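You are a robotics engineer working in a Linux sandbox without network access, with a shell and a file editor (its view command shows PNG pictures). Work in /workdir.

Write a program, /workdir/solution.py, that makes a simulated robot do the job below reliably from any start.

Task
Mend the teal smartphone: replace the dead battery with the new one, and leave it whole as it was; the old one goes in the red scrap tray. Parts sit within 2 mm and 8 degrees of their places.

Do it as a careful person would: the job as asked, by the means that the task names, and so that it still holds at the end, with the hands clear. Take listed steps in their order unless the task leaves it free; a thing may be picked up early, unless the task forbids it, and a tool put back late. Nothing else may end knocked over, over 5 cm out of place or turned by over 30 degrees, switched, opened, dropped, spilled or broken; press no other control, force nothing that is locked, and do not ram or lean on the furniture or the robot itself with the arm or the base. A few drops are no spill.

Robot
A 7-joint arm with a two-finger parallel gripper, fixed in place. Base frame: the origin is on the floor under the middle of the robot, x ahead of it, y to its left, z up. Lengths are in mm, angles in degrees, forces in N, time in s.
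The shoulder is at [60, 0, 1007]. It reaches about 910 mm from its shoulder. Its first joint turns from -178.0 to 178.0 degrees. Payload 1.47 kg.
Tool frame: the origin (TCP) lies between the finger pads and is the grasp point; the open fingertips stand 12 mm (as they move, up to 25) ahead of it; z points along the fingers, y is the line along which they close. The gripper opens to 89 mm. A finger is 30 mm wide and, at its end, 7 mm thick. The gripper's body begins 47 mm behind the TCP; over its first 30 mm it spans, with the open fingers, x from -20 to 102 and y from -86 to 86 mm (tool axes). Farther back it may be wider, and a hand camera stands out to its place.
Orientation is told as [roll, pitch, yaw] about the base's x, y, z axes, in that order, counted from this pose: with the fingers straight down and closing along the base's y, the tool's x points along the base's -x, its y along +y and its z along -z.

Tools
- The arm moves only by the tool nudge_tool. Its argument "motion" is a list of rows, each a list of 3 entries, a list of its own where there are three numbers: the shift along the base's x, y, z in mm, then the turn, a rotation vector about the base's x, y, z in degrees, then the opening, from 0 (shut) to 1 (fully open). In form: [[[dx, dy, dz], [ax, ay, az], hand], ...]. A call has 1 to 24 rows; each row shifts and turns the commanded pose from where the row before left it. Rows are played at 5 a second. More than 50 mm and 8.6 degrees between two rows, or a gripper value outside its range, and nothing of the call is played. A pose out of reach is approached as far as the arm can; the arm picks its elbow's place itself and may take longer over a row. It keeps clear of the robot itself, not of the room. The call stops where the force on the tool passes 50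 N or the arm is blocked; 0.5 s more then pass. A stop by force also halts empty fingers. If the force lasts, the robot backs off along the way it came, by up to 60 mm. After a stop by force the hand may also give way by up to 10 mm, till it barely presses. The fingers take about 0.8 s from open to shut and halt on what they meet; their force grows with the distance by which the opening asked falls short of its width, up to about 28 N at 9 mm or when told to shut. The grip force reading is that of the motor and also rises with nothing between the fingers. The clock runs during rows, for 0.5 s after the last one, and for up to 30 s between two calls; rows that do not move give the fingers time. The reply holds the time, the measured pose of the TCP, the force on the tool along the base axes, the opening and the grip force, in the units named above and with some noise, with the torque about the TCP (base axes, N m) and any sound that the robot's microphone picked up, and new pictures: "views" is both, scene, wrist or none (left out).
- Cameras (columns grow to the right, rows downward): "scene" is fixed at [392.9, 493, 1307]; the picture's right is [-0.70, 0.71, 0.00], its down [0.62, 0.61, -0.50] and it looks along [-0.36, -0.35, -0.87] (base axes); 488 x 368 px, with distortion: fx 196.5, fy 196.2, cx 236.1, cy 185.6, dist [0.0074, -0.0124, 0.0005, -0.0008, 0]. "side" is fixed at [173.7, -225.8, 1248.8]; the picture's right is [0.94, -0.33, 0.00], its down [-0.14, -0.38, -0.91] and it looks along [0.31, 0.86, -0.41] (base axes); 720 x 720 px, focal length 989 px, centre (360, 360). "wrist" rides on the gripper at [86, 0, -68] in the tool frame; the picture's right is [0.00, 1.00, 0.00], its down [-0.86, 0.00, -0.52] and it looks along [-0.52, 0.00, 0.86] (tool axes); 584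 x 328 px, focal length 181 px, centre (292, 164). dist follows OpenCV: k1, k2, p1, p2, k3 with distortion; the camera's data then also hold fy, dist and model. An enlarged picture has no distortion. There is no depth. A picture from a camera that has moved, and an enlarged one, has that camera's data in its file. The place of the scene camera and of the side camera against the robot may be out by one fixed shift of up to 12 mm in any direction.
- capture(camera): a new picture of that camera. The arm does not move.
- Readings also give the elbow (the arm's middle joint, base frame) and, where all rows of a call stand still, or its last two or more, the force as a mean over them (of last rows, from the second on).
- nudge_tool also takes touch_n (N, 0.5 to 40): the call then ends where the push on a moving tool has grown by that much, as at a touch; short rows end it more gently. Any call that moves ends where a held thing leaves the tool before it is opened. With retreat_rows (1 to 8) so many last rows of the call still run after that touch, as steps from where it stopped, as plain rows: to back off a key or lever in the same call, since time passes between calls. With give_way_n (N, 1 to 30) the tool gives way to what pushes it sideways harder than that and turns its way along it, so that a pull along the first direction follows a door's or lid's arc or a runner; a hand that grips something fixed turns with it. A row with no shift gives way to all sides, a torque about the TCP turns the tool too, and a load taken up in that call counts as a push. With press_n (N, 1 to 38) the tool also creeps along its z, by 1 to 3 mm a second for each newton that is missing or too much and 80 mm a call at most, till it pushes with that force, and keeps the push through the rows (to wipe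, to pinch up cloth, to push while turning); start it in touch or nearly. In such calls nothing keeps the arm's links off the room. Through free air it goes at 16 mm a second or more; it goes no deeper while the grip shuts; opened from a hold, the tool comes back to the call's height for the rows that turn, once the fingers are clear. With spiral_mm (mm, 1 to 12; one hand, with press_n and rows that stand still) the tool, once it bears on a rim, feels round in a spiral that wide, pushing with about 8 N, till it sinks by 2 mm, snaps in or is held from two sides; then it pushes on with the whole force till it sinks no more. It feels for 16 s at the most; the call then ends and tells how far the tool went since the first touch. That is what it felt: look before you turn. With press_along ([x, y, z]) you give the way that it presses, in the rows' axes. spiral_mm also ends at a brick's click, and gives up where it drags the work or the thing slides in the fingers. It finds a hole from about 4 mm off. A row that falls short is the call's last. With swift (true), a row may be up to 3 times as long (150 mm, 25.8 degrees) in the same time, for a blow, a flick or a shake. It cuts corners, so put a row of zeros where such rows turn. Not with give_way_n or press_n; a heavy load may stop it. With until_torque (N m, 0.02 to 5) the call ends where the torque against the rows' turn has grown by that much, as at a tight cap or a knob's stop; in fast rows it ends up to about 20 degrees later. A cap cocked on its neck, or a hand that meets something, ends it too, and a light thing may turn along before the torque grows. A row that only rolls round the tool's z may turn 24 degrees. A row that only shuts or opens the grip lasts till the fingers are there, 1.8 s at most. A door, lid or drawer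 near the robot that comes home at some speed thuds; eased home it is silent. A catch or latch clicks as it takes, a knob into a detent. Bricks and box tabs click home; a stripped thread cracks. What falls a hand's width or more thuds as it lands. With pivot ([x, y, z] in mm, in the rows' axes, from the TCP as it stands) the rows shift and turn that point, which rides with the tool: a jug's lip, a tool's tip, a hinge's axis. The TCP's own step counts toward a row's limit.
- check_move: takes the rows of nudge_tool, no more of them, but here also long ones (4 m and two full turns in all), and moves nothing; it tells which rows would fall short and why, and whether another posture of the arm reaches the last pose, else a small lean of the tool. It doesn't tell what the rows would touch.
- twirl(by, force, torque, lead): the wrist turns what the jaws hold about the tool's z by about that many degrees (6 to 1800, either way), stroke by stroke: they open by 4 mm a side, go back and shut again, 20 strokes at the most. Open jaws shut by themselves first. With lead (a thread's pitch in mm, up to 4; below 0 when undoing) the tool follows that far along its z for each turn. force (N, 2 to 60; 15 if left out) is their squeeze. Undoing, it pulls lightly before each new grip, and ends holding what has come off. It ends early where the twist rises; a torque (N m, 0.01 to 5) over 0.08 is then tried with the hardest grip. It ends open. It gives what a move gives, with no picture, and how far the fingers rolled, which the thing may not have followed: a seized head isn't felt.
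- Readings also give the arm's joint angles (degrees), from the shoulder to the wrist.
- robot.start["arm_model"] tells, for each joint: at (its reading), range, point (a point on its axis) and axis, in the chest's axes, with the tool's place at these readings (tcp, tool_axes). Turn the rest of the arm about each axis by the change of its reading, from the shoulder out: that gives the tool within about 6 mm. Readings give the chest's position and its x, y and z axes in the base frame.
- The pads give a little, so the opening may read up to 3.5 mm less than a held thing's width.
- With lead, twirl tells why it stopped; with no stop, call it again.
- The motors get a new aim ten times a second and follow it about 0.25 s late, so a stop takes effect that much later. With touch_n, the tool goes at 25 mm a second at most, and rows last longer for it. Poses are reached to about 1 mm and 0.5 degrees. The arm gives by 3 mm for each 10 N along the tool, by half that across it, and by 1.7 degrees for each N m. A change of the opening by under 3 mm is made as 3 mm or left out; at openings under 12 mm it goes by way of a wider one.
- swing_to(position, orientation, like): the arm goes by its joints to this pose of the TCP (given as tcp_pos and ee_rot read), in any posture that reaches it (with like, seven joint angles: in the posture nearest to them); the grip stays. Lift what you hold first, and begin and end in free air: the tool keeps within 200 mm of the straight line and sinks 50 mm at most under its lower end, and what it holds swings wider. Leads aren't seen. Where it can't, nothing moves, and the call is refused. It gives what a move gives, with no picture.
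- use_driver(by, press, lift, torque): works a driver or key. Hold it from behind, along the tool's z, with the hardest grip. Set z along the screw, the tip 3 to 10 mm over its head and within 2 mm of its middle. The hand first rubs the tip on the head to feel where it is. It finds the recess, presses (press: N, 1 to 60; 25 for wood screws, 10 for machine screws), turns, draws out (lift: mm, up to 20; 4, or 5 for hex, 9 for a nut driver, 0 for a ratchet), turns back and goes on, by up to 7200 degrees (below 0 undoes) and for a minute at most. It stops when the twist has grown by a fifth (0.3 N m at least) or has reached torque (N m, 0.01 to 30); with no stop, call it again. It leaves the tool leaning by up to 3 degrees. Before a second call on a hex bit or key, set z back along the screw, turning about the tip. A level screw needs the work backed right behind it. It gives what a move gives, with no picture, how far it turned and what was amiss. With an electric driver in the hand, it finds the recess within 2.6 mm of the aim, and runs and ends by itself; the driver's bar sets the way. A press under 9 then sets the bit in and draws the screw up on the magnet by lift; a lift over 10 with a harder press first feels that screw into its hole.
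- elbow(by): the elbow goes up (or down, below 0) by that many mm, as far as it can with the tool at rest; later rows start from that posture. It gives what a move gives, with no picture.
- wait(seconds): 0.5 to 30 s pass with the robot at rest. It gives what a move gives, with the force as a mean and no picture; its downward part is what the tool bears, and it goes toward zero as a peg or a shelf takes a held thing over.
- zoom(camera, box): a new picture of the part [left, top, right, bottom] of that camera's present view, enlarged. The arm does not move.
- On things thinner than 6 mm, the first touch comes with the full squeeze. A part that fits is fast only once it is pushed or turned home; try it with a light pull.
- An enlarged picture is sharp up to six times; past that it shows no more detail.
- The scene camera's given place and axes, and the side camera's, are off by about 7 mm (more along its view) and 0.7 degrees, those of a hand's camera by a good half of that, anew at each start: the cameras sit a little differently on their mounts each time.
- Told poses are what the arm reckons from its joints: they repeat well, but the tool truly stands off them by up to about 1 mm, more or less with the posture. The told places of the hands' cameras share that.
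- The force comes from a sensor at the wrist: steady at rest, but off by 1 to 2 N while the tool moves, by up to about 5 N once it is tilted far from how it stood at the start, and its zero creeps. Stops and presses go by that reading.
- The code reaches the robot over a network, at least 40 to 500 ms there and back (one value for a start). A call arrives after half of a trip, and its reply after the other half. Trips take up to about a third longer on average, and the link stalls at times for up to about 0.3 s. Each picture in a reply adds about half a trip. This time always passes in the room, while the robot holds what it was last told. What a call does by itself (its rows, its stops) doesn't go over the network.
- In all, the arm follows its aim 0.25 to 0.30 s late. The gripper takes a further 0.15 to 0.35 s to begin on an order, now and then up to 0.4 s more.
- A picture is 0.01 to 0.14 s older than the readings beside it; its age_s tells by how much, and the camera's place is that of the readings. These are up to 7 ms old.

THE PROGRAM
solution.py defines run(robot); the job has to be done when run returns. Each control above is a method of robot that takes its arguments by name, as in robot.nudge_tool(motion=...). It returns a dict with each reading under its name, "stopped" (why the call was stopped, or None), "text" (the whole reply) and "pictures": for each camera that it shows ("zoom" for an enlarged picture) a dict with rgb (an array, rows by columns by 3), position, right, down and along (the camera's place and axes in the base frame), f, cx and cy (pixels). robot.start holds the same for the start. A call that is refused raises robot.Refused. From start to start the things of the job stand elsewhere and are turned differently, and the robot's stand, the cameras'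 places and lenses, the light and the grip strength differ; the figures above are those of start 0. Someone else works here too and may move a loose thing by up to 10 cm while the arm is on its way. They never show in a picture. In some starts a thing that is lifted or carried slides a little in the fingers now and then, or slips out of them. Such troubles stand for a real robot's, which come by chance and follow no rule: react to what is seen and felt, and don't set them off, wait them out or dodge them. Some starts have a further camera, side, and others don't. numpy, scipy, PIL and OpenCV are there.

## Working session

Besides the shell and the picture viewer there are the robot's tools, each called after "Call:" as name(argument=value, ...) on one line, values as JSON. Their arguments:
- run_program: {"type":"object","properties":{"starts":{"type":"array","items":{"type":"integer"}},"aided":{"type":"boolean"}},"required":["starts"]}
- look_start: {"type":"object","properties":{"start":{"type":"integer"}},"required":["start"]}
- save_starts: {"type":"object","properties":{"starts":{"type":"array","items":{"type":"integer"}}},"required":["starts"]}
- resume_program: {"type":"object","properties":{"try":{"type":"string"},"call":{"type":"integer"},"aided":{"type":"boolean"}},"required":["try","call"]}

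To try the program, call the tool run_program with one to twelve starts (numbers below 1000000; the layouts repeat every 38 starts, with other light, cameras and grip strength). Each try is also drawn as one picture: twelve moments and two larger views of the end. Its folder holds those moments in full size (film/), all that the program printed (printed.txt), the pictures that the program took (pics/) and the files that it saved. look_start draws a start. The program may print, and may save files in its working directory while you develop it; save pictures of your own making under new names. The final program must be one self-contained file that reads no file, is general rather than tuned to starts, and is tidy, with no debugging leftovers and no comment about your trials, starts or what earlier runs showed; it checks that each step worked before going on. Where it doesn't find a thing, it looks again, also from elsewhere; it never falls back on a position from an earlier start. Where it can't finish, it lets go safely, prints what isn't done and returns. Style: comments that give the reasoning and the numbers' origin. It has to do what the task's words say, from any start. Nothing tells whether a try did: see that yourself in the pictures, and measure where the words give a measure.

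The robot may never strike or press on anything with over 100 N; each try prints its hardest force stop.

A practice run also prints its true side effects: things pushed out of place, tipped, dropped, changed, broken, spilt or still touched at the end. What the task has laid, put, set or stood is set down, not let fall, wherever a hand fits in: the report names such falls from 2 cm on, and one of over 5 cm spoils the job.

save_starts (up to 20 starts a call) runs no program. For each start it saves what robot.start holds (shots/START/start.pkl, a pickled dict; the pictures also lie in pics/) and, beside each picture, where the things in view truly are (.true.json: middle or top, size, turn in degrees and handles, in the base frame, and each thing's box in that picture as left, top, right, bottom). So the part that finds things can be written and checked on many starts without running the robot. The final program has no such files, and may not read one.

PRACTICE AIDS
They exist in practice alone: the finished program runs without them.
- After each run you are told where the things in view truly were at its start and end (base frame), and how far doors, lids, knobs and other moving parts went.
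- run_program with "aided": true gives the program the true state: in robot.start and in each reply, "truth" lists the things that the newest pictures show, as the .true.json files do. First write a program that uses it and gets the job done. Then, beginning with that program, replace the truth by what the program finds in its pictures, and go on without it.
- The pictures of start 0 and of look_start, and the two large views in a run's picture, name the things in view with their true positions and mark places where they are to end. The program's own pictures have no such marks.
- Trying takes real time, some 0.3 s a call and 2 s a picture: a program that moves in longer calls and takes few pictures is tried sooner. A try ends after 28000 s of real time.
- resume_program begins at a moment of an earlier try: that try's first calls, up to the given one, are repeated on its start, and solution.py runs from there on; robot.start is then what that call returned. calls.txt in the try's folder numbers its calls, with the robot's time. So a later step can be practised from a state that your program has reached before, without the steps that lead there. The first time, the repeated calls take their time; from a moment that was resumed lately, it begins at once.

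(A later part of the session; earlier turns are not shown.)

View /workdir/pics/a.png

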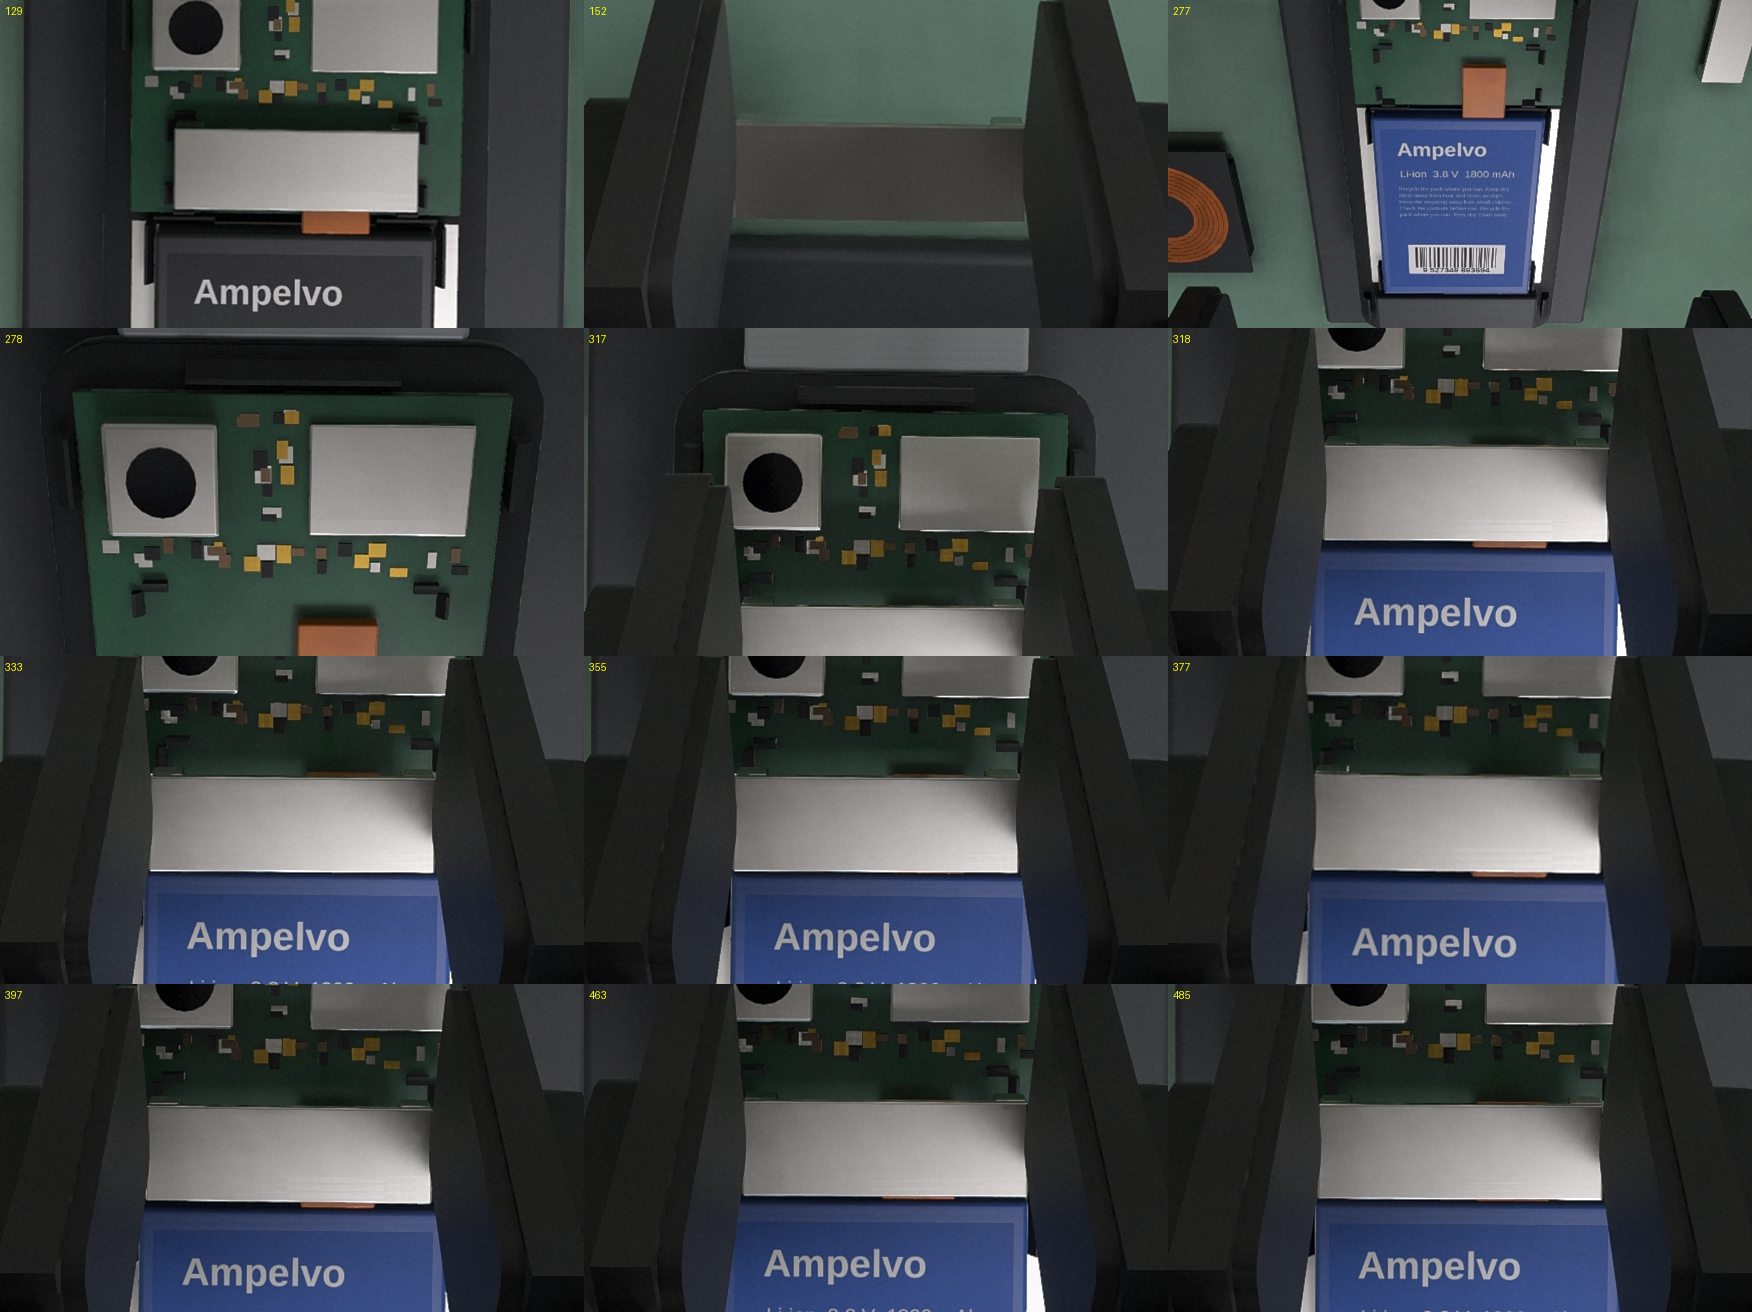

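```bash
cd /workdir && md5sum solution.py src_v9/final_solution.py.txt && wc -l solution.py && cat runs/085_start7627/printed.txt | head -80
```

```text
1d7d84dbcc41a83888ddffc655776b01  solution.py
1d7d84dbcc41a83888ddffc655776b01  src_v9/final_solution.py.txt
1718 solution.py
Done: find the phone
Done: calibrate the hand camera
Done: take off the cover
Done: take out the coil plate
Done: take out the connector bracket
Done: put the dead battery in the scrap tray
Done: fit the new battery
Setback (refit the connector bracket): it does not go down into its seat
Setback (refit the connector bracket): it does not go down into its seat
Setback (refit the connector bracket): it does not go down into its seat
Setback (refit the connector bracket): it sits askew in the fingers
Setback (refit the connector bracket): it sits askew in the fingers
Setback (refit the connector bracket): it sits askew in the fingers
Setback (refit the connector bracket): it does not go down into its seat
Setback (refit the connector bracket): it sits askew in the fingers
Setback (refit the connector bracket): it does not go down into its seat
Setback (refit the connector bracket): it does not go down into its seat
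Done: refit the connector bracket
Done: refit the coil plate
Done: refit the cover
Done: see that the dead battery is still in the tray
Done: stand clear
```

```bash
cd /workdir && cat src/50_job.py
```

```text
# --------------------------------------------------------------------------
# The job.
# --------------------------------------------------------------------------

HOVER = 50              # TCP over the phone's top when empty: leaned fingers clear it by 20 mm
HIGH = 140              # from there the camera sees half the mat, and the hand has room to swing
CARRY = 5               # a carried part's underside over the phone's top: 44 mm over the mat
BACK = 30               # parts are put no farther back than this, to keep the hand off the leaflet
SEARCH_RADIUS = 330     # around the phone: out to the mat's corners
MAP_RADIUS = 280        # of the map around the phone; the mat is 510 mm wide
MAP_CELL = 2            # finer than the fingers' play
STRAY = 120             # a part is moved or falls by 100 mm at most
TRIES = 12              # for each step; a fallen part may take many to lie right again

# Hand poses (see Job.beside) that show the whole mat, each past other sides of the things on it.
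LOOKOUTS = [(70, 45, HIGH, 0), (170, -30, HIGH, 0), (30, -110, HIGH, 0), (130, 20, HIGH, -90)]

# Where to aim, off the seat's middle, while a part does not go in: by about its play there.
AIMS = [(0, 0, 0), (0, 0.8, 0), (0, -0.8, 0), (0.8, 0, 0), (-0.8, 0, 0)]


class Job:
    def __init__(self, robot):
        self.robot = robot
        self.arm = Arm(robot)
        self.phone = None       # the phone's frame
        self.tray = None
        self.views = []         # of the last survey
        self.views_before = []  # and of the one before the last pick
        self.green = None       # a map of where the mat was seen bare
        self.off_mat = None     # and of what lies beyond its border
        self.places = {}        # where each part's upper side was last known to be
        self.face_down = set()
        self.hold = None        # how the held part was taken
        self.grip = None        # its pose in the hand
        self.failed = []        # hand poses at which taking it has not worked

    @property
    def top(self):
        return self.phone[2, 3]

    @property
    def mat(self):
        return self.top - PHONE_HEIGHT

    @property
    def hard_to_get(self):
        """Whether two holds have failed before the one that is being tried."""
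        return len(self.failed) > 2

    def seat(self, part):
        return self.phone @ pose(part.seat)

    def gate(self, part):
        return self.seat(part) @ level(*part.gate)

    def beside(self, x, y, z, yaw=0):
        """A pose in the phone's frame, with x counted toward the robot."""
        side = np.sign(apply(inv(self.phone), self.arm.shoulder)[0])
        return self.phone @ level((side * x, y, z), yaw)

    # ---- Getting to know the bench ----

    def phone_likes(self, view, count):
        """What looks most like the phone, as far out as the arm can work."""
        return search(view, PHONE, self.arm.shoulder, 850, [BENCH + PHONE_HEIGHT], count)

    def spot_phone(self, wide):
        """Looks for the phone in the hand's present view. The leaflet's drawings have its colour,
        but no mat around them and not its size, so each candidate's edges are checked."""
        for rough in self.phone_likes(wide, 3):
            view = self.arm.close_view(apply(rough, COVER.corners(30)))
            heights = rough[2, 3] + np.arange(-60, 61, 20)      # its size tells its height
            guesses = search(view, COVER, rough[:3, 3], 90, heights, 1)[:3]
            T, share = recognise(view, COVER, guesses, (8, 8, 20, 0.5, 0.5, 5))
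            if share > 0.6:
                return flat(T)
        return None

    def find_phone(self):
        """Finds the phone, takes the hand there, and balances the camera's colours on the mat."""
        arm = self.arm
        arm.set_gap(FULL_GAP)
        self.phone = self.spot_phone(arm.wide_view())
        if self.phone is None:
            # Look again toward what the fixed camera takes for the phone, then to either side.
            scene = self.robot.capture(camera="scene")["pictures"]["scene"]
            hints = self.phone_likes(View(scene, camera_pose(scene)), 1)
            ahead = arm.bearing(hints[0] if hints else arm.hand)
            for bearing in ahead + np.array([0, -15, 15, -35]):
                arm.go(level(arm.out(bearing, 400, arm.hand[2, 3]), yaw_of(arm.hand)))
                self.phone = self.spot_phone(arm.wide_view())
                if self.phone is not None:
                    break
            else:
                raise Setback("the phone is not to be seen")
        # Come in high, over the phone's lower end and the robot's side, away from the leaflet.
        arm.go(level((*self.beside(80, -40, 0)[:2, 3], arm.hand[2, 3]), yaw_of(arm.hand)))
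        # Most of the ring from 100 to 130 mm around the phone is bare mat.
        points = grid(at_height(self.phone, self.mat), 130, 4)
        rgb, seen = self.look_out(0).sample(points)
        ring = seen & (np.linalg.norm(points - points.mean((0, 1)), axis=-1) > 100)
        greener = rgb[..., 1] / (rgb[..., [0, 2]].mean(-1) + 1)
        mat = ring & (greener > np.median(greener[ring]))
        arm.gains = arm.gains * MAT_RGB / np.median(rgb[mat], axis=0)

    def look_out(self, k):
        """The view from one of the lookouts. An arm that is twisted by nearly a quarter turn
        can only be got round where its first and third joints are in line."""
        arm = self.arm
        self.lift_hand()
        if abs(arm.joints[2]) > 70:
            point = arm.out(arm.bearing(self.phone), NEUTRAL, self.top + HIGH)
            arm.go(level(point, yaw_of(self.phone)))
            arm.untwist()
        arm.go(self.beside(*LOOKOUTS[k]))
        arm.untwist()
        return arm.wide_view()

    def lift_hand(self):
        """Takes the empty hand up, sets it upright and opens its fingers out of the picture."""
        arm = self.arm
        arm.rise(self.top + HOVER)
        if slope_of(arm.hand) > 5:
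            with suppress(Setback):         # a twisted arm may be in its own way
                arm.go(flat(arm.hand))
        if arm.gap < FULL_GAP - 3:
            arm.set_gap(FULL_GAP)

    def calibrate(self):
        """The camera sits several mm off its told place. Views of the cover with the hand
        turned and shifted give all of that error but its height; a touch gives the height."""
        arm, hands, seen = self.arm, [], []
        # From afar, its size tells the phone's distance only to a tenth, so it is spotted anew.
        closer = (self.spot_phone(self.look_out(k)) for k in range(len(LOOKOUTS)))
        self.phone = next((T for T in closer if T is not None), self.phone)
        for x, y, yaw in ((0, -45, 0), (0, 0, -45), (0, 0, 45), (25, 0, 0), (0, 0, 0)):
            arm.go(self.beside(x, y, HOVER + 15, yaw))
            view = arm.close_view(apply(self.phone, COVER.corners(14)))
            heights = self.top + np.array([-10, 0, 10])
            guesses = search(view, COVER, self.phone[:3, 3], 25, heights, 1)
            T, share = recognise(view, COVER, guesses[:2], (8, 8, 15, 1, 1, 5))
            if share > 0.65:
                hands.append(arm.hand)
                seen.append(inv(view.pose) @ fit(view, COVER.edges, T, ANYHOW, 1)[0])
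        if len(seen) < 4:
            raise Setback("the cover is not to be made out from close by")
        top = self.touch(self.phone, 25)
        scatter = np.array([0.2, 0.2, 0.3, 0.12, 0.25, 0.2])    # of one fit, in mm and degrees

        def misfit(x):
            """How far each view disagrees with a camera and a phone pose, and how far the
            camera is turned against the half degree that its mount allows."""
            camera, phone = arm.camera @ pose(x[:3], x[3:6]), level((*x[6:8], top), x[8])
            errors = [numbers(inv(phone) @ hand @ camera @ T) for hand, T in zip(hands, seen)]
            return np.r_[np.ravel(errors / scatter), x[3:6] / 0.5]

        x = least_squares(misfit, np.r_[np.zeros(6), self.phone[:2, 3], yaw_of(self.phone)]).x
        if abs(misfit(x)).max() > 15:       # 3 mm or 3 degrees: a fit has taken the wrong edges
            raise Setback("the views of the cover disagree")
        arm.camera, self.phone = arm.camera @ pose(x[:3], x[3:6]), level((*x[6:8], top), x[8])
        self.places = {part: self.seat(part) for part in (COVER, COIL, BRACKET, DEAD_BATTERY)}

    def touch(self, T, doubt):
        """The height of the surface at a frame's origin, felt with the shut fingers. It may
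        be off by the doubt; the last 3 mm above where it should be are gone more slowly."""
        arm, reach = self.arm, finger_reach(0)
        arm.go(at_height(T, max(T[2, 3] + reach + doubt, self.top + HOVER - 10)))
        arm.set_gap(0)
        arm.zero_force()
        if not (arm.feel(shifted(T, (reach + 3) * UP), 2.5)
                or arm.feel(shifted(T, (reach - doubt) * UP), 1.5)):
            raise Setback("there is nothing to be felt where the part should be")
        return arm.hand[2, 3] - reach

    # ---- Finding things ----

    def over(self, T, hands):
        """Hand poses at hovering height: these poses in a part's frame, in each quarter turn."""
        return [at_height(flat(T) @ spin(turn) @ hand, self.top + HOVER)
                for hand in hands for turn in (0, -90, 90, 180)]

    def viewpoints(self, part, T):
        """Hand poses to see a part from, first those from which the least of it is hidden. The
        hand is shifted rather than leaned: leaned, it throws the elbow about on long ways."""
        camera, corners = self.arm.camera, apply(T, part.corners(5))
        ahead = (usual_hold(part).hand @ camera - camera)[1, 3]

        def hidden(hand):
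            """Only the lowest quarter of a line of sight is as low as the fixture."""
            points = np.linspace(corners, (hand @ camera)[:3, 3], 48)[1:12].reshape(-1, 3)
            return np.maximum(self.ground(points, 0) - points[:, 2], 0).sum() // 10

        return sorted(self.over(T, [pose((x, ahead, 0)) for x in (0, -45, 45)]), key=hidden)

    def hover(self, part, T, hands, away_from=(0, 0, 0)):
        """Takes the hand to the first of these poses that is within reach, clear of the leaflet,
        and has the part at T in view; if there is none, to such a one nearer the robot."""
        arm = self.arm
        self.lift_hand()
        if abs(arm.joints[2]) > 35:         # the elbow has wandered; it is put right up there
            self.look_out(0)
        for nearer, hand in product(range(0, 300, 20), hands):
            hand = shifted(hand, apply(spin(arm.bearing(hand)), (-nearer, 0, 0)))
            # At this height, eyes 55 mm apart see a part from sides some 20 degrees apart.
            apart = math.dist((hand @ arm.camera)[:3, 3], away_from) > 55
            clear = self.clash(hand, part.size[0], self.green) == 0
            if apart and clear and arm.sees(hand, T[:3, 3]):
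                arm.go(hand)
                return
        raise Setback("the hand cannot get over it")

    def measure(self, part, look, guess):
        """A part's exact pose near a close guess, seen with the arm as it is to take it. The
        short reach keeps to the right edges, the long one copes with 2 mm and 8 degrees."""
        self.hover(part, guess, self.over(guess, [usual_hold(part).hand]))
        view = self.arm.close_view(apply(guess, part.corners(14)))
        return best(fit(view, look.edges, guess, RESTING, reach) for reach in (1.5, 4))

    def merit(self, part, seen):
        """What speaks for a sighting. Edges that only the part's other side has count as half
        found. Slanted poses have more freedom to fit by chance; large turns are less likely."""
        known = len(seen.look.edges) / max(len(look.edges) for look in part.looks)
        last = self.places.get(part, seen.pose)
        turned = abs(wrap(yaw_of(seen.pose) - yaw_of(last), seen.look.period))
        handicap = 0.05 * (seen.spread == ANYHOW) + turned / 3000       # enough to break a tie
        return known * seen.share + (1 - known) / 2 - handicap

    def sight(self, part, guess):
        """Makes out a part near a guess, however it lies, from two sides. None if not there."""
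        merit, place = partial(self.merit, part), partial(self.may_be_at, part)

        def possible(found):
            return [seen for seen in found if self.may_lie_at(part, seen.pose)]

        def look(radius):
            view = self.arm.close_view(apply(guess, part.corners(radius)))
            return view, possible(sightings(view, part, guess[:3, 3], radius, self.mat, place))

        for _ in range(3):          # until it is near the middle of the picture
            self.hover(part, guess, self.viewpoints(part, guess))
            first, found = look(45)
            aim, guess = guess, max(found, key=merit).pose if found else guess
            if gap_between(aim, guess) < 25:
                break
        self.hover(part, guess, self.viewpoints(part, guess), away_from=first.eye)
        second, more = look(25 if found else 45)        # glare may have hidden it from one side
        pairs = chain(zip(found, repeat(second)), zip(more, repeat(first)))
        return max(possible(borne_out(*pair) for pair in pairs), key=merit, default=None)

    def may_be_at(self, part, T):
        """Rules out places: on the leaflet, out of reach, or in the phone's body by more than
        a guess is off. The clamps' jaws and the bench's white edge look like the bracket."""
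        middle = T[:3, 3]
        x, y, z = apply(inv(self.phone), middle)
        on_clamp = abs(x) < 12 and 55 < abs(y) < 85
        if part is BRACKET and (on_clamp or self.off_mat[self.cell(middle)]):
            return False
        buried = abs(x) < 27 and abs(y) < 60 and z < -16
        return not buried and y < LEAFLET + 20 and self.arm.distance(middle) < FARTHEST

    def may_lie_at(self, part, T):
        """Also rules out poses that are too steep, in the air, or sunk into something."""
        middle, corners = T[:3, 3], apply(T, part.corners())
        x, y, _ = apply(inv(self.phone), middle)
        floor, steepest = self.mat, STEEPEST
        if abs(x) < 27 and abs(y) < 60:
            # The open phone's deepest well, 8 mm, slants the narrowest part by 40 degrees.
            inside = (abs(apply(inv(self.phone), corners)[:, :2]) < (27, 60)).all(1)
            floor, steepest = np.where(inside, self.top - 8, self.mat), 40
        in_wall = -TRAY_WALL < self.outside_tray(middle) < 1 and middle[2] < self.tray[2, 3] - 3
        sunk = in_wall or (corners[:, 2] < floor - 6).any()     # a view is good to about 4 mm
        around = grid(flat(T), max(part.size) / 2 + 5, 4).reshape(-1, 3)
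        highest = self.ground(around, CLUTTER).max() + 12       # another part adds 8 mm at most
        return (self.may_be_at(part, T) and not sunk and corners[:, 2].min() < highest
                and slope_of(T) < steepest)

    def changes(self, part):
        """Up to three places near where a part last was that have changed since the last pick.
< truncated lines 280-596 >
...in(yaw), (25, 0, 0)) for yaw in range(0, 360, 15)), key=bad)
        # Leaned fingers touch with a corner, and reach 140 mm farther.
        tips = [pose(turn=(lean, 0, 0)) @ pose((0, y, finger_reach(0)))
                for lean, y in ((0, -12), (0, 0), (0, 12), (30, 15), (-30, -15))]
        places = product(spots, yaw_of(self.phone) + np.arange(0, 360, 45), tips)
        hand = min((level(spot, yaw) @ tip for spot, yaw, tip in places), key=cost)
        self.approach(hand)
        arm.set_gap(0)
        if not arm.feel(shifted(hand, 5 * UP), 5) and arm.feel(shifted(hand, -5 * UP), 1.5):
            arm.move(shifted(arm.hand, way), 3, press_n=4, press_along=[0, 0, -1])

    def shove(self, part):
        """Pushes a leaning part some 40 mm downhill, off its prop; on its face the pads would only
        slide. The shut fingers (14 mm thick) go 8 mm down behind its upper edge, 3 mm off it."""
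        arm, T = self.arm, self.places[part]
        downhill = math.degrees(math.atan2(T[1, 2], T[0, 2]))
        upper = sorted(apply(T, part.corners()[::2]), key=lambda corner: corner[2])[2:]
        behind = pose((-part.size[2] - 10, 0, finger_reach(0) - 8))
        hands = [level(point, downhill) @ behind @ spin(turn)
                 for point in np.linspace(*upper, 9) for turn in (0, 180)]

        def cost(hand):
            return self.clash(hand, 0, self.green | True) + gap_between(hand, T) / 20

        start = min(hands, key=cost)
        self.approach(start)
        arm.set_gap(0)
        arm.feel(start, 5)
        arm.feel(shifted(arm.hand, apply(spin(downhill), (45, 0, 0))), 5)

    def brush(self, part, T):
        """Passes the shut fingers crosswise over a place, away from the phone. At three quarters
        of a part's width they clear what lies flat, but topple the part if it stands on edge."""
        arm, reach = self.arm, max(part.size) / 2 + 12      # half of it, and of the shut fingers
        tips = self.ground(T[None, :3, 3], 0)[0] + 0.75 * min(part.size[:2])
        for turn in (0, -90):
            middle = at_height(T, tips + finger_reach(0)) @ spin(turn)
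            line = [middle @ pose((x, 0, 0)) for x in np.linspace(-reach, reach, 21)]
            pieces = groupby(line, key=lambda hand: self.clash(hand, 0, self.green | True) == 0)
            if way := max((list(piece) for free, piece in pieces if free), key=len, default=None):
                start, end = sorted((way[0], way[-1]), key=partial(gap_between, self.phone))
                arm.rise(self.top + HOVER)
                self.approach(start)
                arm.set_gap(0)
                arm.feel(start, 5)          # if they come down on it, the pads draw it over
                arm.feel(at_height(end, arm.hand[2, 3]), 5)

    def take(self, part):
        """Picks up a part that has just been located."""
        arm, T, hold = self.arm, self.places[part], self.choose_hold(part)
        self.views_before = self.views
        if hold.cost == math.inf:
            self.drag(part)
            raise Setback("it is out of reach")
        self.failed.append(T @ hold.hand)
        if hold.cost and len(self.failed) % 3 == 0:         # instead of every third pick
            # With one edge 15 mm over the other, it is propped on the phone or the tray.
            leaning = np.ptp(apply(T, part.corners()[::2])[:, 2]) > 15
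            (self.shove if leaning else self.drag)(part)
            raise Setback("it is hemmed in")
        self.straddle(part, hold, T @ hold.hand)
        width = self.pinch(part, hold)
        T = T @ pose((0, (hold.width - width) / 2, 0))      # the jaws have centred it
        arm.held, arm.width, self.hold, self.grip = part, width, hold, inv(arm.hand) @ T
        # Squeezing frees the clips, so it comes out with no pull to speak of.
        if not arm.move(shifted(arm.hand, 9 * UP), 3, rest=0, touch_n=20):
            arm.set_gap(hold.width + 2 * FINGER_PLAY)
            raise Setback("it does not come away")
        self.failed = []
        arm.fallen.discard(part)
        if self.on_mat(part, T):        # where it lay, and its shadow of 4 mm, is free now
            w, l, _ = part.size
            self.green |= self.area(T @ pose((0, part.tab / 2, 0)), w + 8, l + part.tab + 8)

    def carry(self, part, T):
        """Takes the held part over a place, no higher than it takes to pass over the phone."""
        arm, goal = self.arm, T @ inv(self.grip)
        way = [goal]
        if self.hold.cost and abs(wrap(yaw_of(goal) - yaw_of(arm.hand))) > 25:
            way = [flat(arm.hand), flat(goal), goal]        # a leaned hand would sweep wide
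        body = np.vstack([apply(self.grip, part.corners()), hand_points(arm.width)])
        z = self.top + CARRY - min((body @ hand[2, :3]).min() for hand in [arm.hand] + way)
        try:
            arm.rise(z, 20)
            for hand in way:
                arm.go(at_height(hand, z), 25)
        finally:        # if it has fallen, this is where to look first
            self.places[part] = at_height(flat(arm.hand @ self.grip), self.mat + part.size[2])

    def release(self):
        """Opens the fingers and lifts them clear of the part, which is 8 mm high at most."""
        self.arm.set_gap(self.arm.width + 2 * FINGER_PLAY)
        self.arm.go(shifted(self.arm.hand, 12 * UP), 6)

    def set_down(self, part, T):
        """Lowers the held part until it touches, and lets go. If that is early, the place is
        taken, unless the part has swung in the fingers and hangs lower than it is thought to."""
        arm = self.arm
        self.carry(part, T)
        sure = self.hold.cost == 0 and self.see_grip(part)
        goal = T @ inv(self.grip)
        slow = shifted(goal, (3.5 if sure else 10) * UP)        # the soonest that it can touch
        if not arm.feel(slow, 5):
            arm.feel(shifted(goal, -4 * UP), 1.5)
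        if sure and arm.hand[2, 3] > slow[2, 3]:
            self.green &= np.linalg.norm(self.map_points() - T[:3, 3], axis=-1) > 25
            raise Setback("the place is not free")
        self.release()

    def needs_turning(self, part):
        """Scrap may lie either way up; any other part has to be face up."""
        return part in self.face_down and part is not DEAD_BATTERY

    def put_aside(self, part):
        """Lays the held part on a free place, turning it face up if it was taken for that."""
        arm, tipping = self.arm, self.hold.cost < 0
        at_release = tipped(part, self.hold) if tipping else np.eye(4)
        to_be_tipped = self.needs_turning(part) and not tipping
        then = tipping_holds(part)[0] if to_be_tipped else usual_hold(part)
        here = arm.hand @ self.grip
        leaving = self.hold.cost == 0 and math.dist(here[:3, 3], self.seat(part)[:3, 3]) < 25
        spot = self.free_spot(part, self.gate(part) if leaving else here,
                              [Hold(at_release @ self.hold.hand, arm.width), then])
        if leaving:
            self.carry(part, self.gate(part))
        self.set_down(part, spot @ at_release)
        self.places[part] = spot
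        if self.hold.cost:              # it has to be seen afresh which side is up
            arm.fallen.add(part)
        if not self.on_mat(part, self.locate(part)):
            raise Setback("it does not lie flat on the mat")

    def fetch(self, part):
        """Gets a part that has just been located into the usual hold, face up. One that
        lies too awkwardly for that is first laid out afresh."""
        for _ in range(4):          # free it, turn it over, take it, and one to spare
            self.take(part)
            if self.hold.cost == 0 and not self.needs_turning(part):
                return
            self.put_aside(part)
        raise Setback("it cannot be got into the usual hold")

    # ---- The steps. Each begins with empty fingers, from whatever a setback has left. ----

    def park(self, part):
        """Lays a part on the mat, unless it lies there already with room for the usual hold."""
        self.survey()
        if not self.on_mat(part, self.locate(part)) or self.choose_hold(part).cost:
            self.take(part)
            self.put_aside(part)

    def in_tray(self, part):
        """Whether all of a part is inside the tray and under its rim, as both are seen now."""
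        if not (self.survey() or self.see_tray(self.look_out(3))):
            raise Setback("the tray is not to be seen")
        corners = apply(self.locate(part), part.corners())
        return self.outside_tray(corners).max() < 0 and corners[:, 2].max() < self.tray[2, 3] - 5

    def tray_spot(self, part):
        """The held part in the tray's middle: square to it and across the phone, which keeps
        the camera off the leaflet, or else turned to where the hand has most room."""
        yaw = yaw_of(self.phone) - 90 + wrap(yaw_of(self.tray) - yaw_of(self.phone), 90)
        middle = level((*self.tray[:2, 3], self.mat + TRAY_FLOOR + part.size[2]), yaw)
        turns = sorted(range(-180, 180, 15), key=abs)
        spots = [middle @ spin(turn) @ pose((0, -part.tab / 2, 0)) for turn in turns]
        hold = self.hold
        return min(spots, key=lambda T: self.clash(T @ hold.hand, hold.width, self.green))

    def scrap(self, part):
        """Lays a part in the tray, unless it is there already."""
        if self.in_tray(part):
            return
        self.fetch(part)
        for _ in range(4):          # the tray may be moved while the hand is on its way
            aim = self.tray[:2, 3]
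            self.carry(part, self.tray_spot(part))
            if self.see_tray(self.arm.wide_view()) and math.dist(self.tray[:2, 3], aim) < 10:
                break
        else:
            raise Setback("the tray is not under the hand")
        spot = self.tray_spot(part)
        self.set_down(part, spot)
        self.places[part] = spot
        if not self.in_tray(part):
            raise Setback("it is not in the tray")

    def install(self, part):
        """Takes a part from wherever it is and fits it into the phone."""
        self.survey()
        self.locate(part)
        self.fetch(part)
        self.carry(part, self.gate(part))
        if not any(self.insert(part, aim) for aim in AIMS):
            raise Setback("it does not go down into its seat")
        self.places[part] = self.seat(part)
        self.release()
        self.check_seat(part)

    def close(self):
        """Fits the cover. Should it slip, it may knock out the coil plate, which has no clips;
        so each try begins with the cover out of the way and a look at the plate."""
        self.park(COVER)
        if not self.at_seat(COIL, self.locate(COIL)):
            self.install(COIL)
        self.install(COVER)

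    def insert(self, part, aim):
        """Lowers the held part into its seat and pushes it home; False if it stays high."""
        arm = self.arm
        # Right over its seat the cover would hide the board.
        self.carry(part, self.seat(part) @ pose((0, -42 if part is COVER else 0, 0)))
        seat = self.see_board() @ pose(part.seat)
        if part is COVER:
            self.carry(part, seat)
        if not self.see_grip(part):
            raise Setback("it is not to be made out in the fingers")
        # The fingertips have 1.2 mm to the floor; a swing of 4 degrees takes 1 mm of that.
        off = self.hold.hand @ self.grip
        if abs(off[1, 3]) > part.room or off[2, 3] > 1 or np.linalg.norm(turn_of(off)) > 4:
            raise Setback("it sits askew in the fingers")
        goal = seat @ pose(aim) @ inv(self.grip)
        above = shifted(goal, (part.size[2] + 1.5) * UP)
        arm.feel(above, 3)
        arm.settle(above, (0.3, 0.3, 1))        # well within the fit's play
        arm.zero_force()
        arm.feel(shifted(goal, 1.5 * UP), 1)
        return self.press_home(part, goal[2, 3])

    def press_home(self, part, z):
        """Pushes on a part that is home with the TCP at that height. Before its clips catch,
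        it stands up to 1.6 mm high; if it is well above that, it is on a rim and is not forced."""
        highest = z + (2.6 if part.snap else 1.2)
        height = self.arm.push(part.snap or SLIDING_FORCE, z - 2, highest)
        return self.arm.snapped or height < highest

    def check_seat(self, part):
        """Sees that the part is in its place, to twice its play, and feels that it is all the
        way down, to half the height at which it would rest on its clips."""
        T = self.locate(part)
        seat = self.seat(part) if part is COVER else self.see_board() @ pose(part.seat)
        off = inv(seat) @ T
        if np.linalg.norm(off[:2, 3]) > 1.6 or abs(wrap(yaw_of(off), part.period)) > 3:
            raise Setback("it is not in its seat")
        limit = self.seat(part)[2, 3] + 0.8
        if self.touch(seat, 5) > limit:
            self.press_home(part, seat[2, 3] + finger_reach(0))
            if self.touch(seat, 5) > limit:
                raise Setback("it stands proud of its seat")

    def persist(self, what, step, *parts):
        """Does a step, trying again after a setback. False if no try works."""
        for _ in range(TRIES):
            try:
                if self.arm.held:
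                    self.put_aside(self.arm.held)
                step(*parts)
                print("Done:", what)
                return True
            except (Setback, self.robot.Refused) as setback:
                print(f"Setback ({what}): {setback}")
        return False

    def stand_clear(self):
        """Takes the hand up, away from everything."""
        if self.phone is not None:
            self.look_out(0)

    def let_go(self):
        """The last resort for a part that cannot be put aside: it is lowered where it is."""
        self.arm.feel(shifted(self.arm.hand, -80 * UP), 2)
        self.arm.set_gap(FULL_GAP)
        self.stand_clear()


def run(robot):
    job = Job(robot)
    # The leaflet's order.
    steps = [
        ("find the phone", job.find_phone),
        ("calibrate the hand camera", job.calibrate),
        ("take off the cover", job.park, COVER),
        ("take out the coil plate", job.park, COIL),
        ("take out the connector bracket", job.park, BRACKET),
        ("put the dead battery in the scrap tray", job.scrap, DEAD_BATTERY),
        ("fit the new battery", job.install, NEW_BATTERY),
        ("refit the connector bracket", job.install, BRACKET),
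        ("refit the coil plate", job.install, COIL),
        ("refit the cover", job.close),
        ("see that the dead battery is still in the tray", job.scrap, DEAD_BATTERY),
    ]
    for k, step in enumerate(steps):
        if not job.persist(*step):
            print("Not done:", "; ".join(what for what, *_ in steps[k:]))
            break
    if not job.persist("stand clear", job.stand_clear) and job.arm.held:
        with suppress(Setback, robot.Refused):
            job.let_go()
```

```bash
cd /workdir && ls runs/085_start7627 | head; sed -n 255,345p runs/085_start7627/calls.txt | cut -c1-260
```

```text
calls.txt
film
film.png
pics
printed.txt
solution.py
255 395.6 s nudge_tool
256 395.9 s zoom
257 396.2 s capture
258 398.2 s nudge_tool
259 399.4 s nudge_tool
260 402.4 s nudge_tool
261 403.4 s nudge_tool
262 404.3 s nudge_tool
263 405.9 s nudge_tool
264 406.8 s nudge_tool
265 407.8 s nudge_tool
266 408.7 s nudge_tool
267 409.7 s nudge_tool
268 411.7 s nudge_tool
269 413.5 s nudge_tool
270 415.0 s nudge_tool
271 416.6 s nudge_tool
272 417.9 s nudge_tool
273 419.3 s nudge_tool
274 421.0 s nudge_tool
275 424.4 s nudge_tool
276 424.7 s zoom
277 425.1 s zoom
278 427.0 s nudge_tool
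279 428.2 s nudge_tool
280 430.0 s nudge_tool
281 431.4 s nudge_tool
282 432.7 s nudge_tool
283 434.1 s nudge_tool
284 435.5 s nudge_tool
285 436.8 s nudge_tool
286 438.2 s nudge_tool
287 439.5 s nudge_tool
288 440.9 s nudge_tool
289 442.1 s nudge_tool
290 443.3 s nudge_tool
291 443.5 s zoom
292 443.8 s zoom
293 445.1 s nudge_tool
294 446.1 s nudge_tool
295 447.1 s nudge_tool
296 448.0 s nudge_tool
297 449.0 s nudge_tool
298 449.9 s nudge_tool
299 450.9 s nudge_tool
300 452.1 s nudge_tool
301 453.8 s nudge_tool
302 455.2 s nudge_tool
303 456.6 s nudge_tool
304 458.0 s nudge_tool
305 459.3 s nudge_tool
306 460.7 s nudge_tool
307 462.1 s nudge_tool
308 463.4 s nudge_tool
309 464.8 s nudge_tool
310 466.0 s nudge_tool
311 467.1 s nudge_tool
312 467.4 s zoom
313 467.8 s zoom
314 469.3 s nudge_tool
315 470.2 s nudge_tool
316 471.2 s nudge_tool
317 472.2 s nudge_tool
318 473.1 s nudge_tool
319 474.2 s nudge_tool
320 475.1 s nudge_tool
321 476.3 s nudge_tool
322 478.5 s nudge_tool
323 480.0 s nudge_tool
324 481.4 s nudge_tool
325 482.7 s nudge_tool
326 484.1 s nudge_tool
327 485.5 s nudge_tool
328 486.8 s nudge_tool
329 488.2 s nudge_tool
330 489.6 s nudge_tool
331 490.8 s nudge_tool
332 491.9 s nudge_tool
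333 492.3 s zoom
334 492.6 s zoom
335 493.9 s nudge_tool
336 494.9 s nudge_tool
337 495.9 s nudge_tool
338 496.9 s nudge_tool
339 497.9 s nudge_tool
340 498.9 s nudge_tool
341 499.9 s nudge_tool
342 501.1 s nudge_tool
343 502.9 s nudge_tool
344 504.3 s nudge_tool
345 505.7 s nudge_tool
```

```bash
cd /workdir && cat dev/resumefinal.py; sed -n '/def see_board/,/def free_spot/p' src/50_job.py | head -120; sed -n '/def push/,/^    def [a-z_]*(/p' src/*_arm.py
```

```text
"""resumefinal.py RUN START px,py STEPINDEX NSTEPS 'places dict': debug build going on in a try of a final build."""
exec(open('/workdir/dev/off.py').read())
import os
r,s=map(int,sys.argv[1:3]); px,py=map(float,sys.argv[3].split(',')); k,m=map(int,sys.argv[4:6]); d=rundir(r,s)
def pic(f):
    c=json.load(open(f.replace('.png','.json'))); c['rgb']=np.array(Image.open(f).convert('RGB')); return c
fs=[f for f in sorted(glob.glob(d+'/pics/*.png'),key=lambda f:int(f.split('/')[-1].split('_')[0])) if '/000_' not in f]
st=pickle.load(open(f'/workdir/shots/{s}/start.pkl','rb'))
class R: start=st; Refused=Exception
told=Arm(R()).camera; P=level((px,py,779),45)
wide=[f for f in fs if 'wrist' in f][1]; c=pic(wide); v=View(c,camera_pose(c))
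points=grid(at_height(P,740),130,4); rgb,seen=v.sample(points)
ring=seen&(np.linalg.norm(points-points.mean((0,1)),axis=-1)>100); g=rgb[...,1]/(rgb[...,[0,2]].mean(-1)+1)
gains=MAT_RGB/np.median(rgb[ring&(g>np.median(g[ring]))],axis=0)
hands,seen=[],[]
for f in [f for f in fs if 'zoom' in f][2:7]:
    c=pic(f); v=View(c,camera_pose(c),gains)
    T,q=recognise(v,COVER,search(v,COVER,P[:3,3],25,779+np.array([-10,0,10]),1)[:2],(8,8,15,1,1,5)); print(f,q)
    hands.append(v.pose@inv(told)); seen.append(inv(v.pose)@fit(v,COVER.edges,T,ANYHOW,1)[0])
sc=np.array([.2,.2,.3,.12,.25,.2])
def mis(x):
    cam,ph=told@pose(x[:3],x[3:6]),level((*x[6:8],779),x[8])
    return np.r_[np.ravel([numbers(inv(ph)@h@cam@T) for h,T in zip(hands,seen)]/sc),x[3:6]/.5]
x=least_squares(mis,np.r_[np.zeros(6),px,py,45]).x; print(x,abs(mis(x)).max(),gains)
cam,P=told@pose(x[:3],x[3:6]),level((*x[6:8],779),x[8])
os.system('sh /workdir/dev/build.sh')
open('/workdir/solution.py','a').write(f'''
_run0=run
def run(robot):
    st=dict(robot.wait(seconds=0.5)); st['pictures']=robot.capture(camera='wrist')['pictures']; st.setdefault('chest position',[0,0,1006.8])
    class R:
        start=st; Refused=robot.Refused
        def __getattr__(s,n): return getattr(robot,n)
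    _i0=Job.__init__
    def i(j,rb):
        _i0(j,rb); j.phone=np.array({P.tolist()}); j.arm.camera=np.array({cam.tolist()}); j.arm.gains=np.array({gains.tolist()})
        j.places={{p:j.seat(p) for p in (COVER,COIL,BRACKET,DEAD_BATTERY,NEW_BATTERY)}}
        for p,x in {sys.argv[6]}.items(): j.places[p]=level(x[:3],x[3])
    Job.__init__=i
    _p0=Job.persist; c=[-1]
    def p(j,what,*a):
        c[0]+=1
        return _p0(j,what,*a) if {k}<=c[0]<{k+m} or what=='stand clear' else True
    Job.persist=p
    _run0(R())
''')
    def see_board(self):
        """The phone's frame as seen now: the arm's reckoning varies by 1 mm with its posture."""
        view = self.arm.close_view(apply(self.phone, list(product((-30, 30), (30, 60), [-4]))))
        T, share = fit(view, BOARD, self.phone, BOLTED, 1.5)
        return T if share > 0.4 else self.phone

    def see_grip(self, part):
        """Measures how the part sits in the fingers. Where it does not look as expected, it
        may have slid or swung further than a fit reaches, so such poses are tried too."""
        expected = self.arm.hand @ self.grip
        view = self.arm.close_view(apply(expected, part.corners(6)))
        T, share = fit(view, part.edges, expected, HELD, 1.5)
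        slides = [pose((0, y, z), (swing, 0, 0))
                  for y in (-5, 0, 5) for z in (0, -2.5) for swing in (-14, -7, 0, 7, 14)]
        if share < 0.8:
            other, better = best(fit(view, part.edges, expected @ s, HELD, 3) for s in slides)
            if better > share + 0.2:
                T, share = other, better
        if share > 0.4:         # the fingers hide a good part of it
            self.grip = inv(self.arm.hand) @ T
        return share > 0.4

    # ---- Room for the parts and the hand ----

    def map_points(self):
        return grid(at_height(self.phone, self.mat), MAP_RADIUS, MAP_CELL)

    def cell(self, points):
        """The map's index for these points."""
        x, y, _ = np.clip(apply(inv(self.phone), points).T, -MAP_RADIUS, MAP_RADIUS) + MAP_RADIUS
        return tuple(np.round(np.array([y, x]) / MAP_CELL).astype(int))

    def bare_mat(self, view):
        return ndimage.median_filter(view.colour_maps(self.map_points())["mat"], 3) > 0

    def survey(self):
        """Maps the mat: what one view finds hidden behind a thing, another shows.
        True if the tray was seen too."""
        self.views = [self.look_out(k) for k in range(3)]
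        self.green = np.any([self.bare_mat(view) for view in self.views], axis=0)
        # The floor may look green too; the mat is the green that adjoins the fixture.
        labels, _ = ndimage.label(self.green | self.area(self.phone, *np.add(FOOT_PLATE, 30)))
        mat = np.uint8(labels == labels[self.cell(self.phone[:3, 3])])
        whole = cv2.fillConvexPoly(0 * mat, cv2.convexHull(cv2.findNonZero(mat)), 1)
        self.off_mat = ~ndimage.binary_erosion(whole, iterations=2)
        return any(self.see_tray(view) for view in self.views)

    def area(self, T, width, length):
        """The map's cells under a rectangle around a frame's origin."""
        return (abs(apply(inv(T), self.map_points())[..., :2]) < (width / 2, length / 2)).all(-1)

    def outside_tray(self, points):
        """How far these points lie outside the tray's outline; below 0 if inside."""
        if self.tray is None:
            return math.inf
        return (abs(apply(inv(self.tray), points)[..., :2]) - np.divide(TRAY.size[:2], 2)).max(-1)

    def ground(self, points, loose):
        """How high the tray, the fixture and the leaflet stand under these points.
        Elsewhere there are loose things of the given heights."""
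        x, y, _ = apply(inv(self.phone), points).T
        outside = self.outside_tray(points)
        height = np.select([outside < -TRAY_WALL, outside < 1], [TRAY_FLOOR, TRAY.size[2]],
                           np.zeros(len(points)) + loose)
        for bx, by, w, l, h in FIXTURE:
            height[(abs(x - bx) < w / 2 + 0.5) & (abs(y - by) < l / 2 + 0.5)] = h
        return self.mat + np.maximum(height, (y - LEAFLET) / 0.7)

    def clash(self, hand, width, bare):
        """How badly the open hand would meet things at a pose: 0 if not at all, about 4
        with a fingertip's corner on something, 30 with a whole fingertip."""
        if not self.arm.reaches(hand):
            return math.inf
        points = apply(hand, hand_points(width + 2 * FINGER_PLAY))
        ground = self.ground(points, CLUTTER * ~bare[self.cell(points)])
        depth = np.maximum(ground - points[:, 2], 0)
        return min(depth.max(), 3) + np.sum(depth ** 2) / 50

    def choose_hold(self, part):
        """The hold with the most room on a part that has just been located.
        Its cost is infinite if no hold is within reach."""
        T, upset = self.places[part], self.needs_turning(part)
        if self.at_seat(part, T) and not upset:
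            return usual_hold(part)
        bare = self.green | self.off_mat | self.bare_mat(self.arm.wide_view())
        if not self.on_mat(part, T):        # it may lie lower than it seems, by a view's error
            T = shifted(T, -1.5 * UP)

        def cost(hold):
            """On the scale of a clash. A hold like one that has failed counts as three corners."""
            hand = T @ hold.hand
            askew = (hand[2, 0] / 0.2) ** 2         # a finger that is lower meets the floor
            again = sum(12 * math.exp(-unlike(hand, other) / 12) for other in self.failed)
            way = slope_of(hand) / 45 + abs(self.arm.last_joint(hand) - self.arm.joints[6]) / 200
            return hold.cost + self.clash(hand, hold.width, bare) + askew + again + way

        holds = all_holds(part)
        if part in self.arm.fallen:     # its pose is too unsure for any hold to be the usual one
            holds = [replace(hold, cost=hold.cost or SECOND_PICK) for hold in holds]
        hold = min(holds + tipping_holds(part) * upset, key=cost)
        return hold if cost(hold) < math.inf else replace(hold, cost=math.inf)

    def open_mat(self, part):
        """Two maps: where the part may lie, and where the fingers may stand. They may also
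        stand beyond the mat's border, and in the room kept for taking the other parts again."""
        for_part, for_fingers = self.green & ~self.off_mat, self.green | self.off_mat
        for other, T in self.places.items():
            if other is not part:
                kept = self.area(T, other.size[0] + 2 * FINGER_ROOM, 2 * FINGER_HALF_WIDTH)
                for_fingers &= ~self.area(T, *other.size[:2])
                for_part &= for_fingers & ~kept
        return for_part & ~self.area(self.phone, *FOOT_PLATE), for_fingers

    def spots(self, part, near, holds, free):
        """The poses, nearest first, at which a part lies within the free area and the holds
        are well within reach. A turn of 3 degrees counts as 1 mm, the way toward the
        leaflet fourfold."""
        points, (w, l, h) = self.map_points()[::2, ::2], part.size
        back = np.maximum(apply(inv(self.phone), points)[..., 1] - BACK, 0)
        way = np.linalg.norm(points - near[:3, 3], axis=-1) + 3 * back
    def push(self, force, lowest, highest):
        """Pushes down with up to this force, until a clip snaps or the TCP is at its lowest,
        but only lightly above the highest. Returns the height reached, with the load taken off.

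        The arm gives 3 mm per 10 N along the tool and 1.5 mm across it. Following most of
        the side force lets a part slide down its chamfers and leaves it unstrained."""

        def step(load, dz):
            self.play([((*0.12 * load[:2], dz), np.zeros(3)), STILL, STILL])

        self.snapped = False
        for _ in range(40):
            load = self.force - self.tare
            limit = force if self.hand[2, 3] < highest else SLIDING_FORCE
            if load[2] >= limit or self.snapped or self.hand[2, 3] <= lowest:
                break
            step(load, -np.clip((limit - load[2]) / 4, 1, 2) if load[2] > 3 else -1)
        height = self.hand[2, 3]
        for _ in range(20):
            load = self.force - self.tare
            if load[2] < 2.5:
                break
            step(load, np.clip(load[2] / 3.5, 1, 5))
        return height

    def zero_force(self):
```

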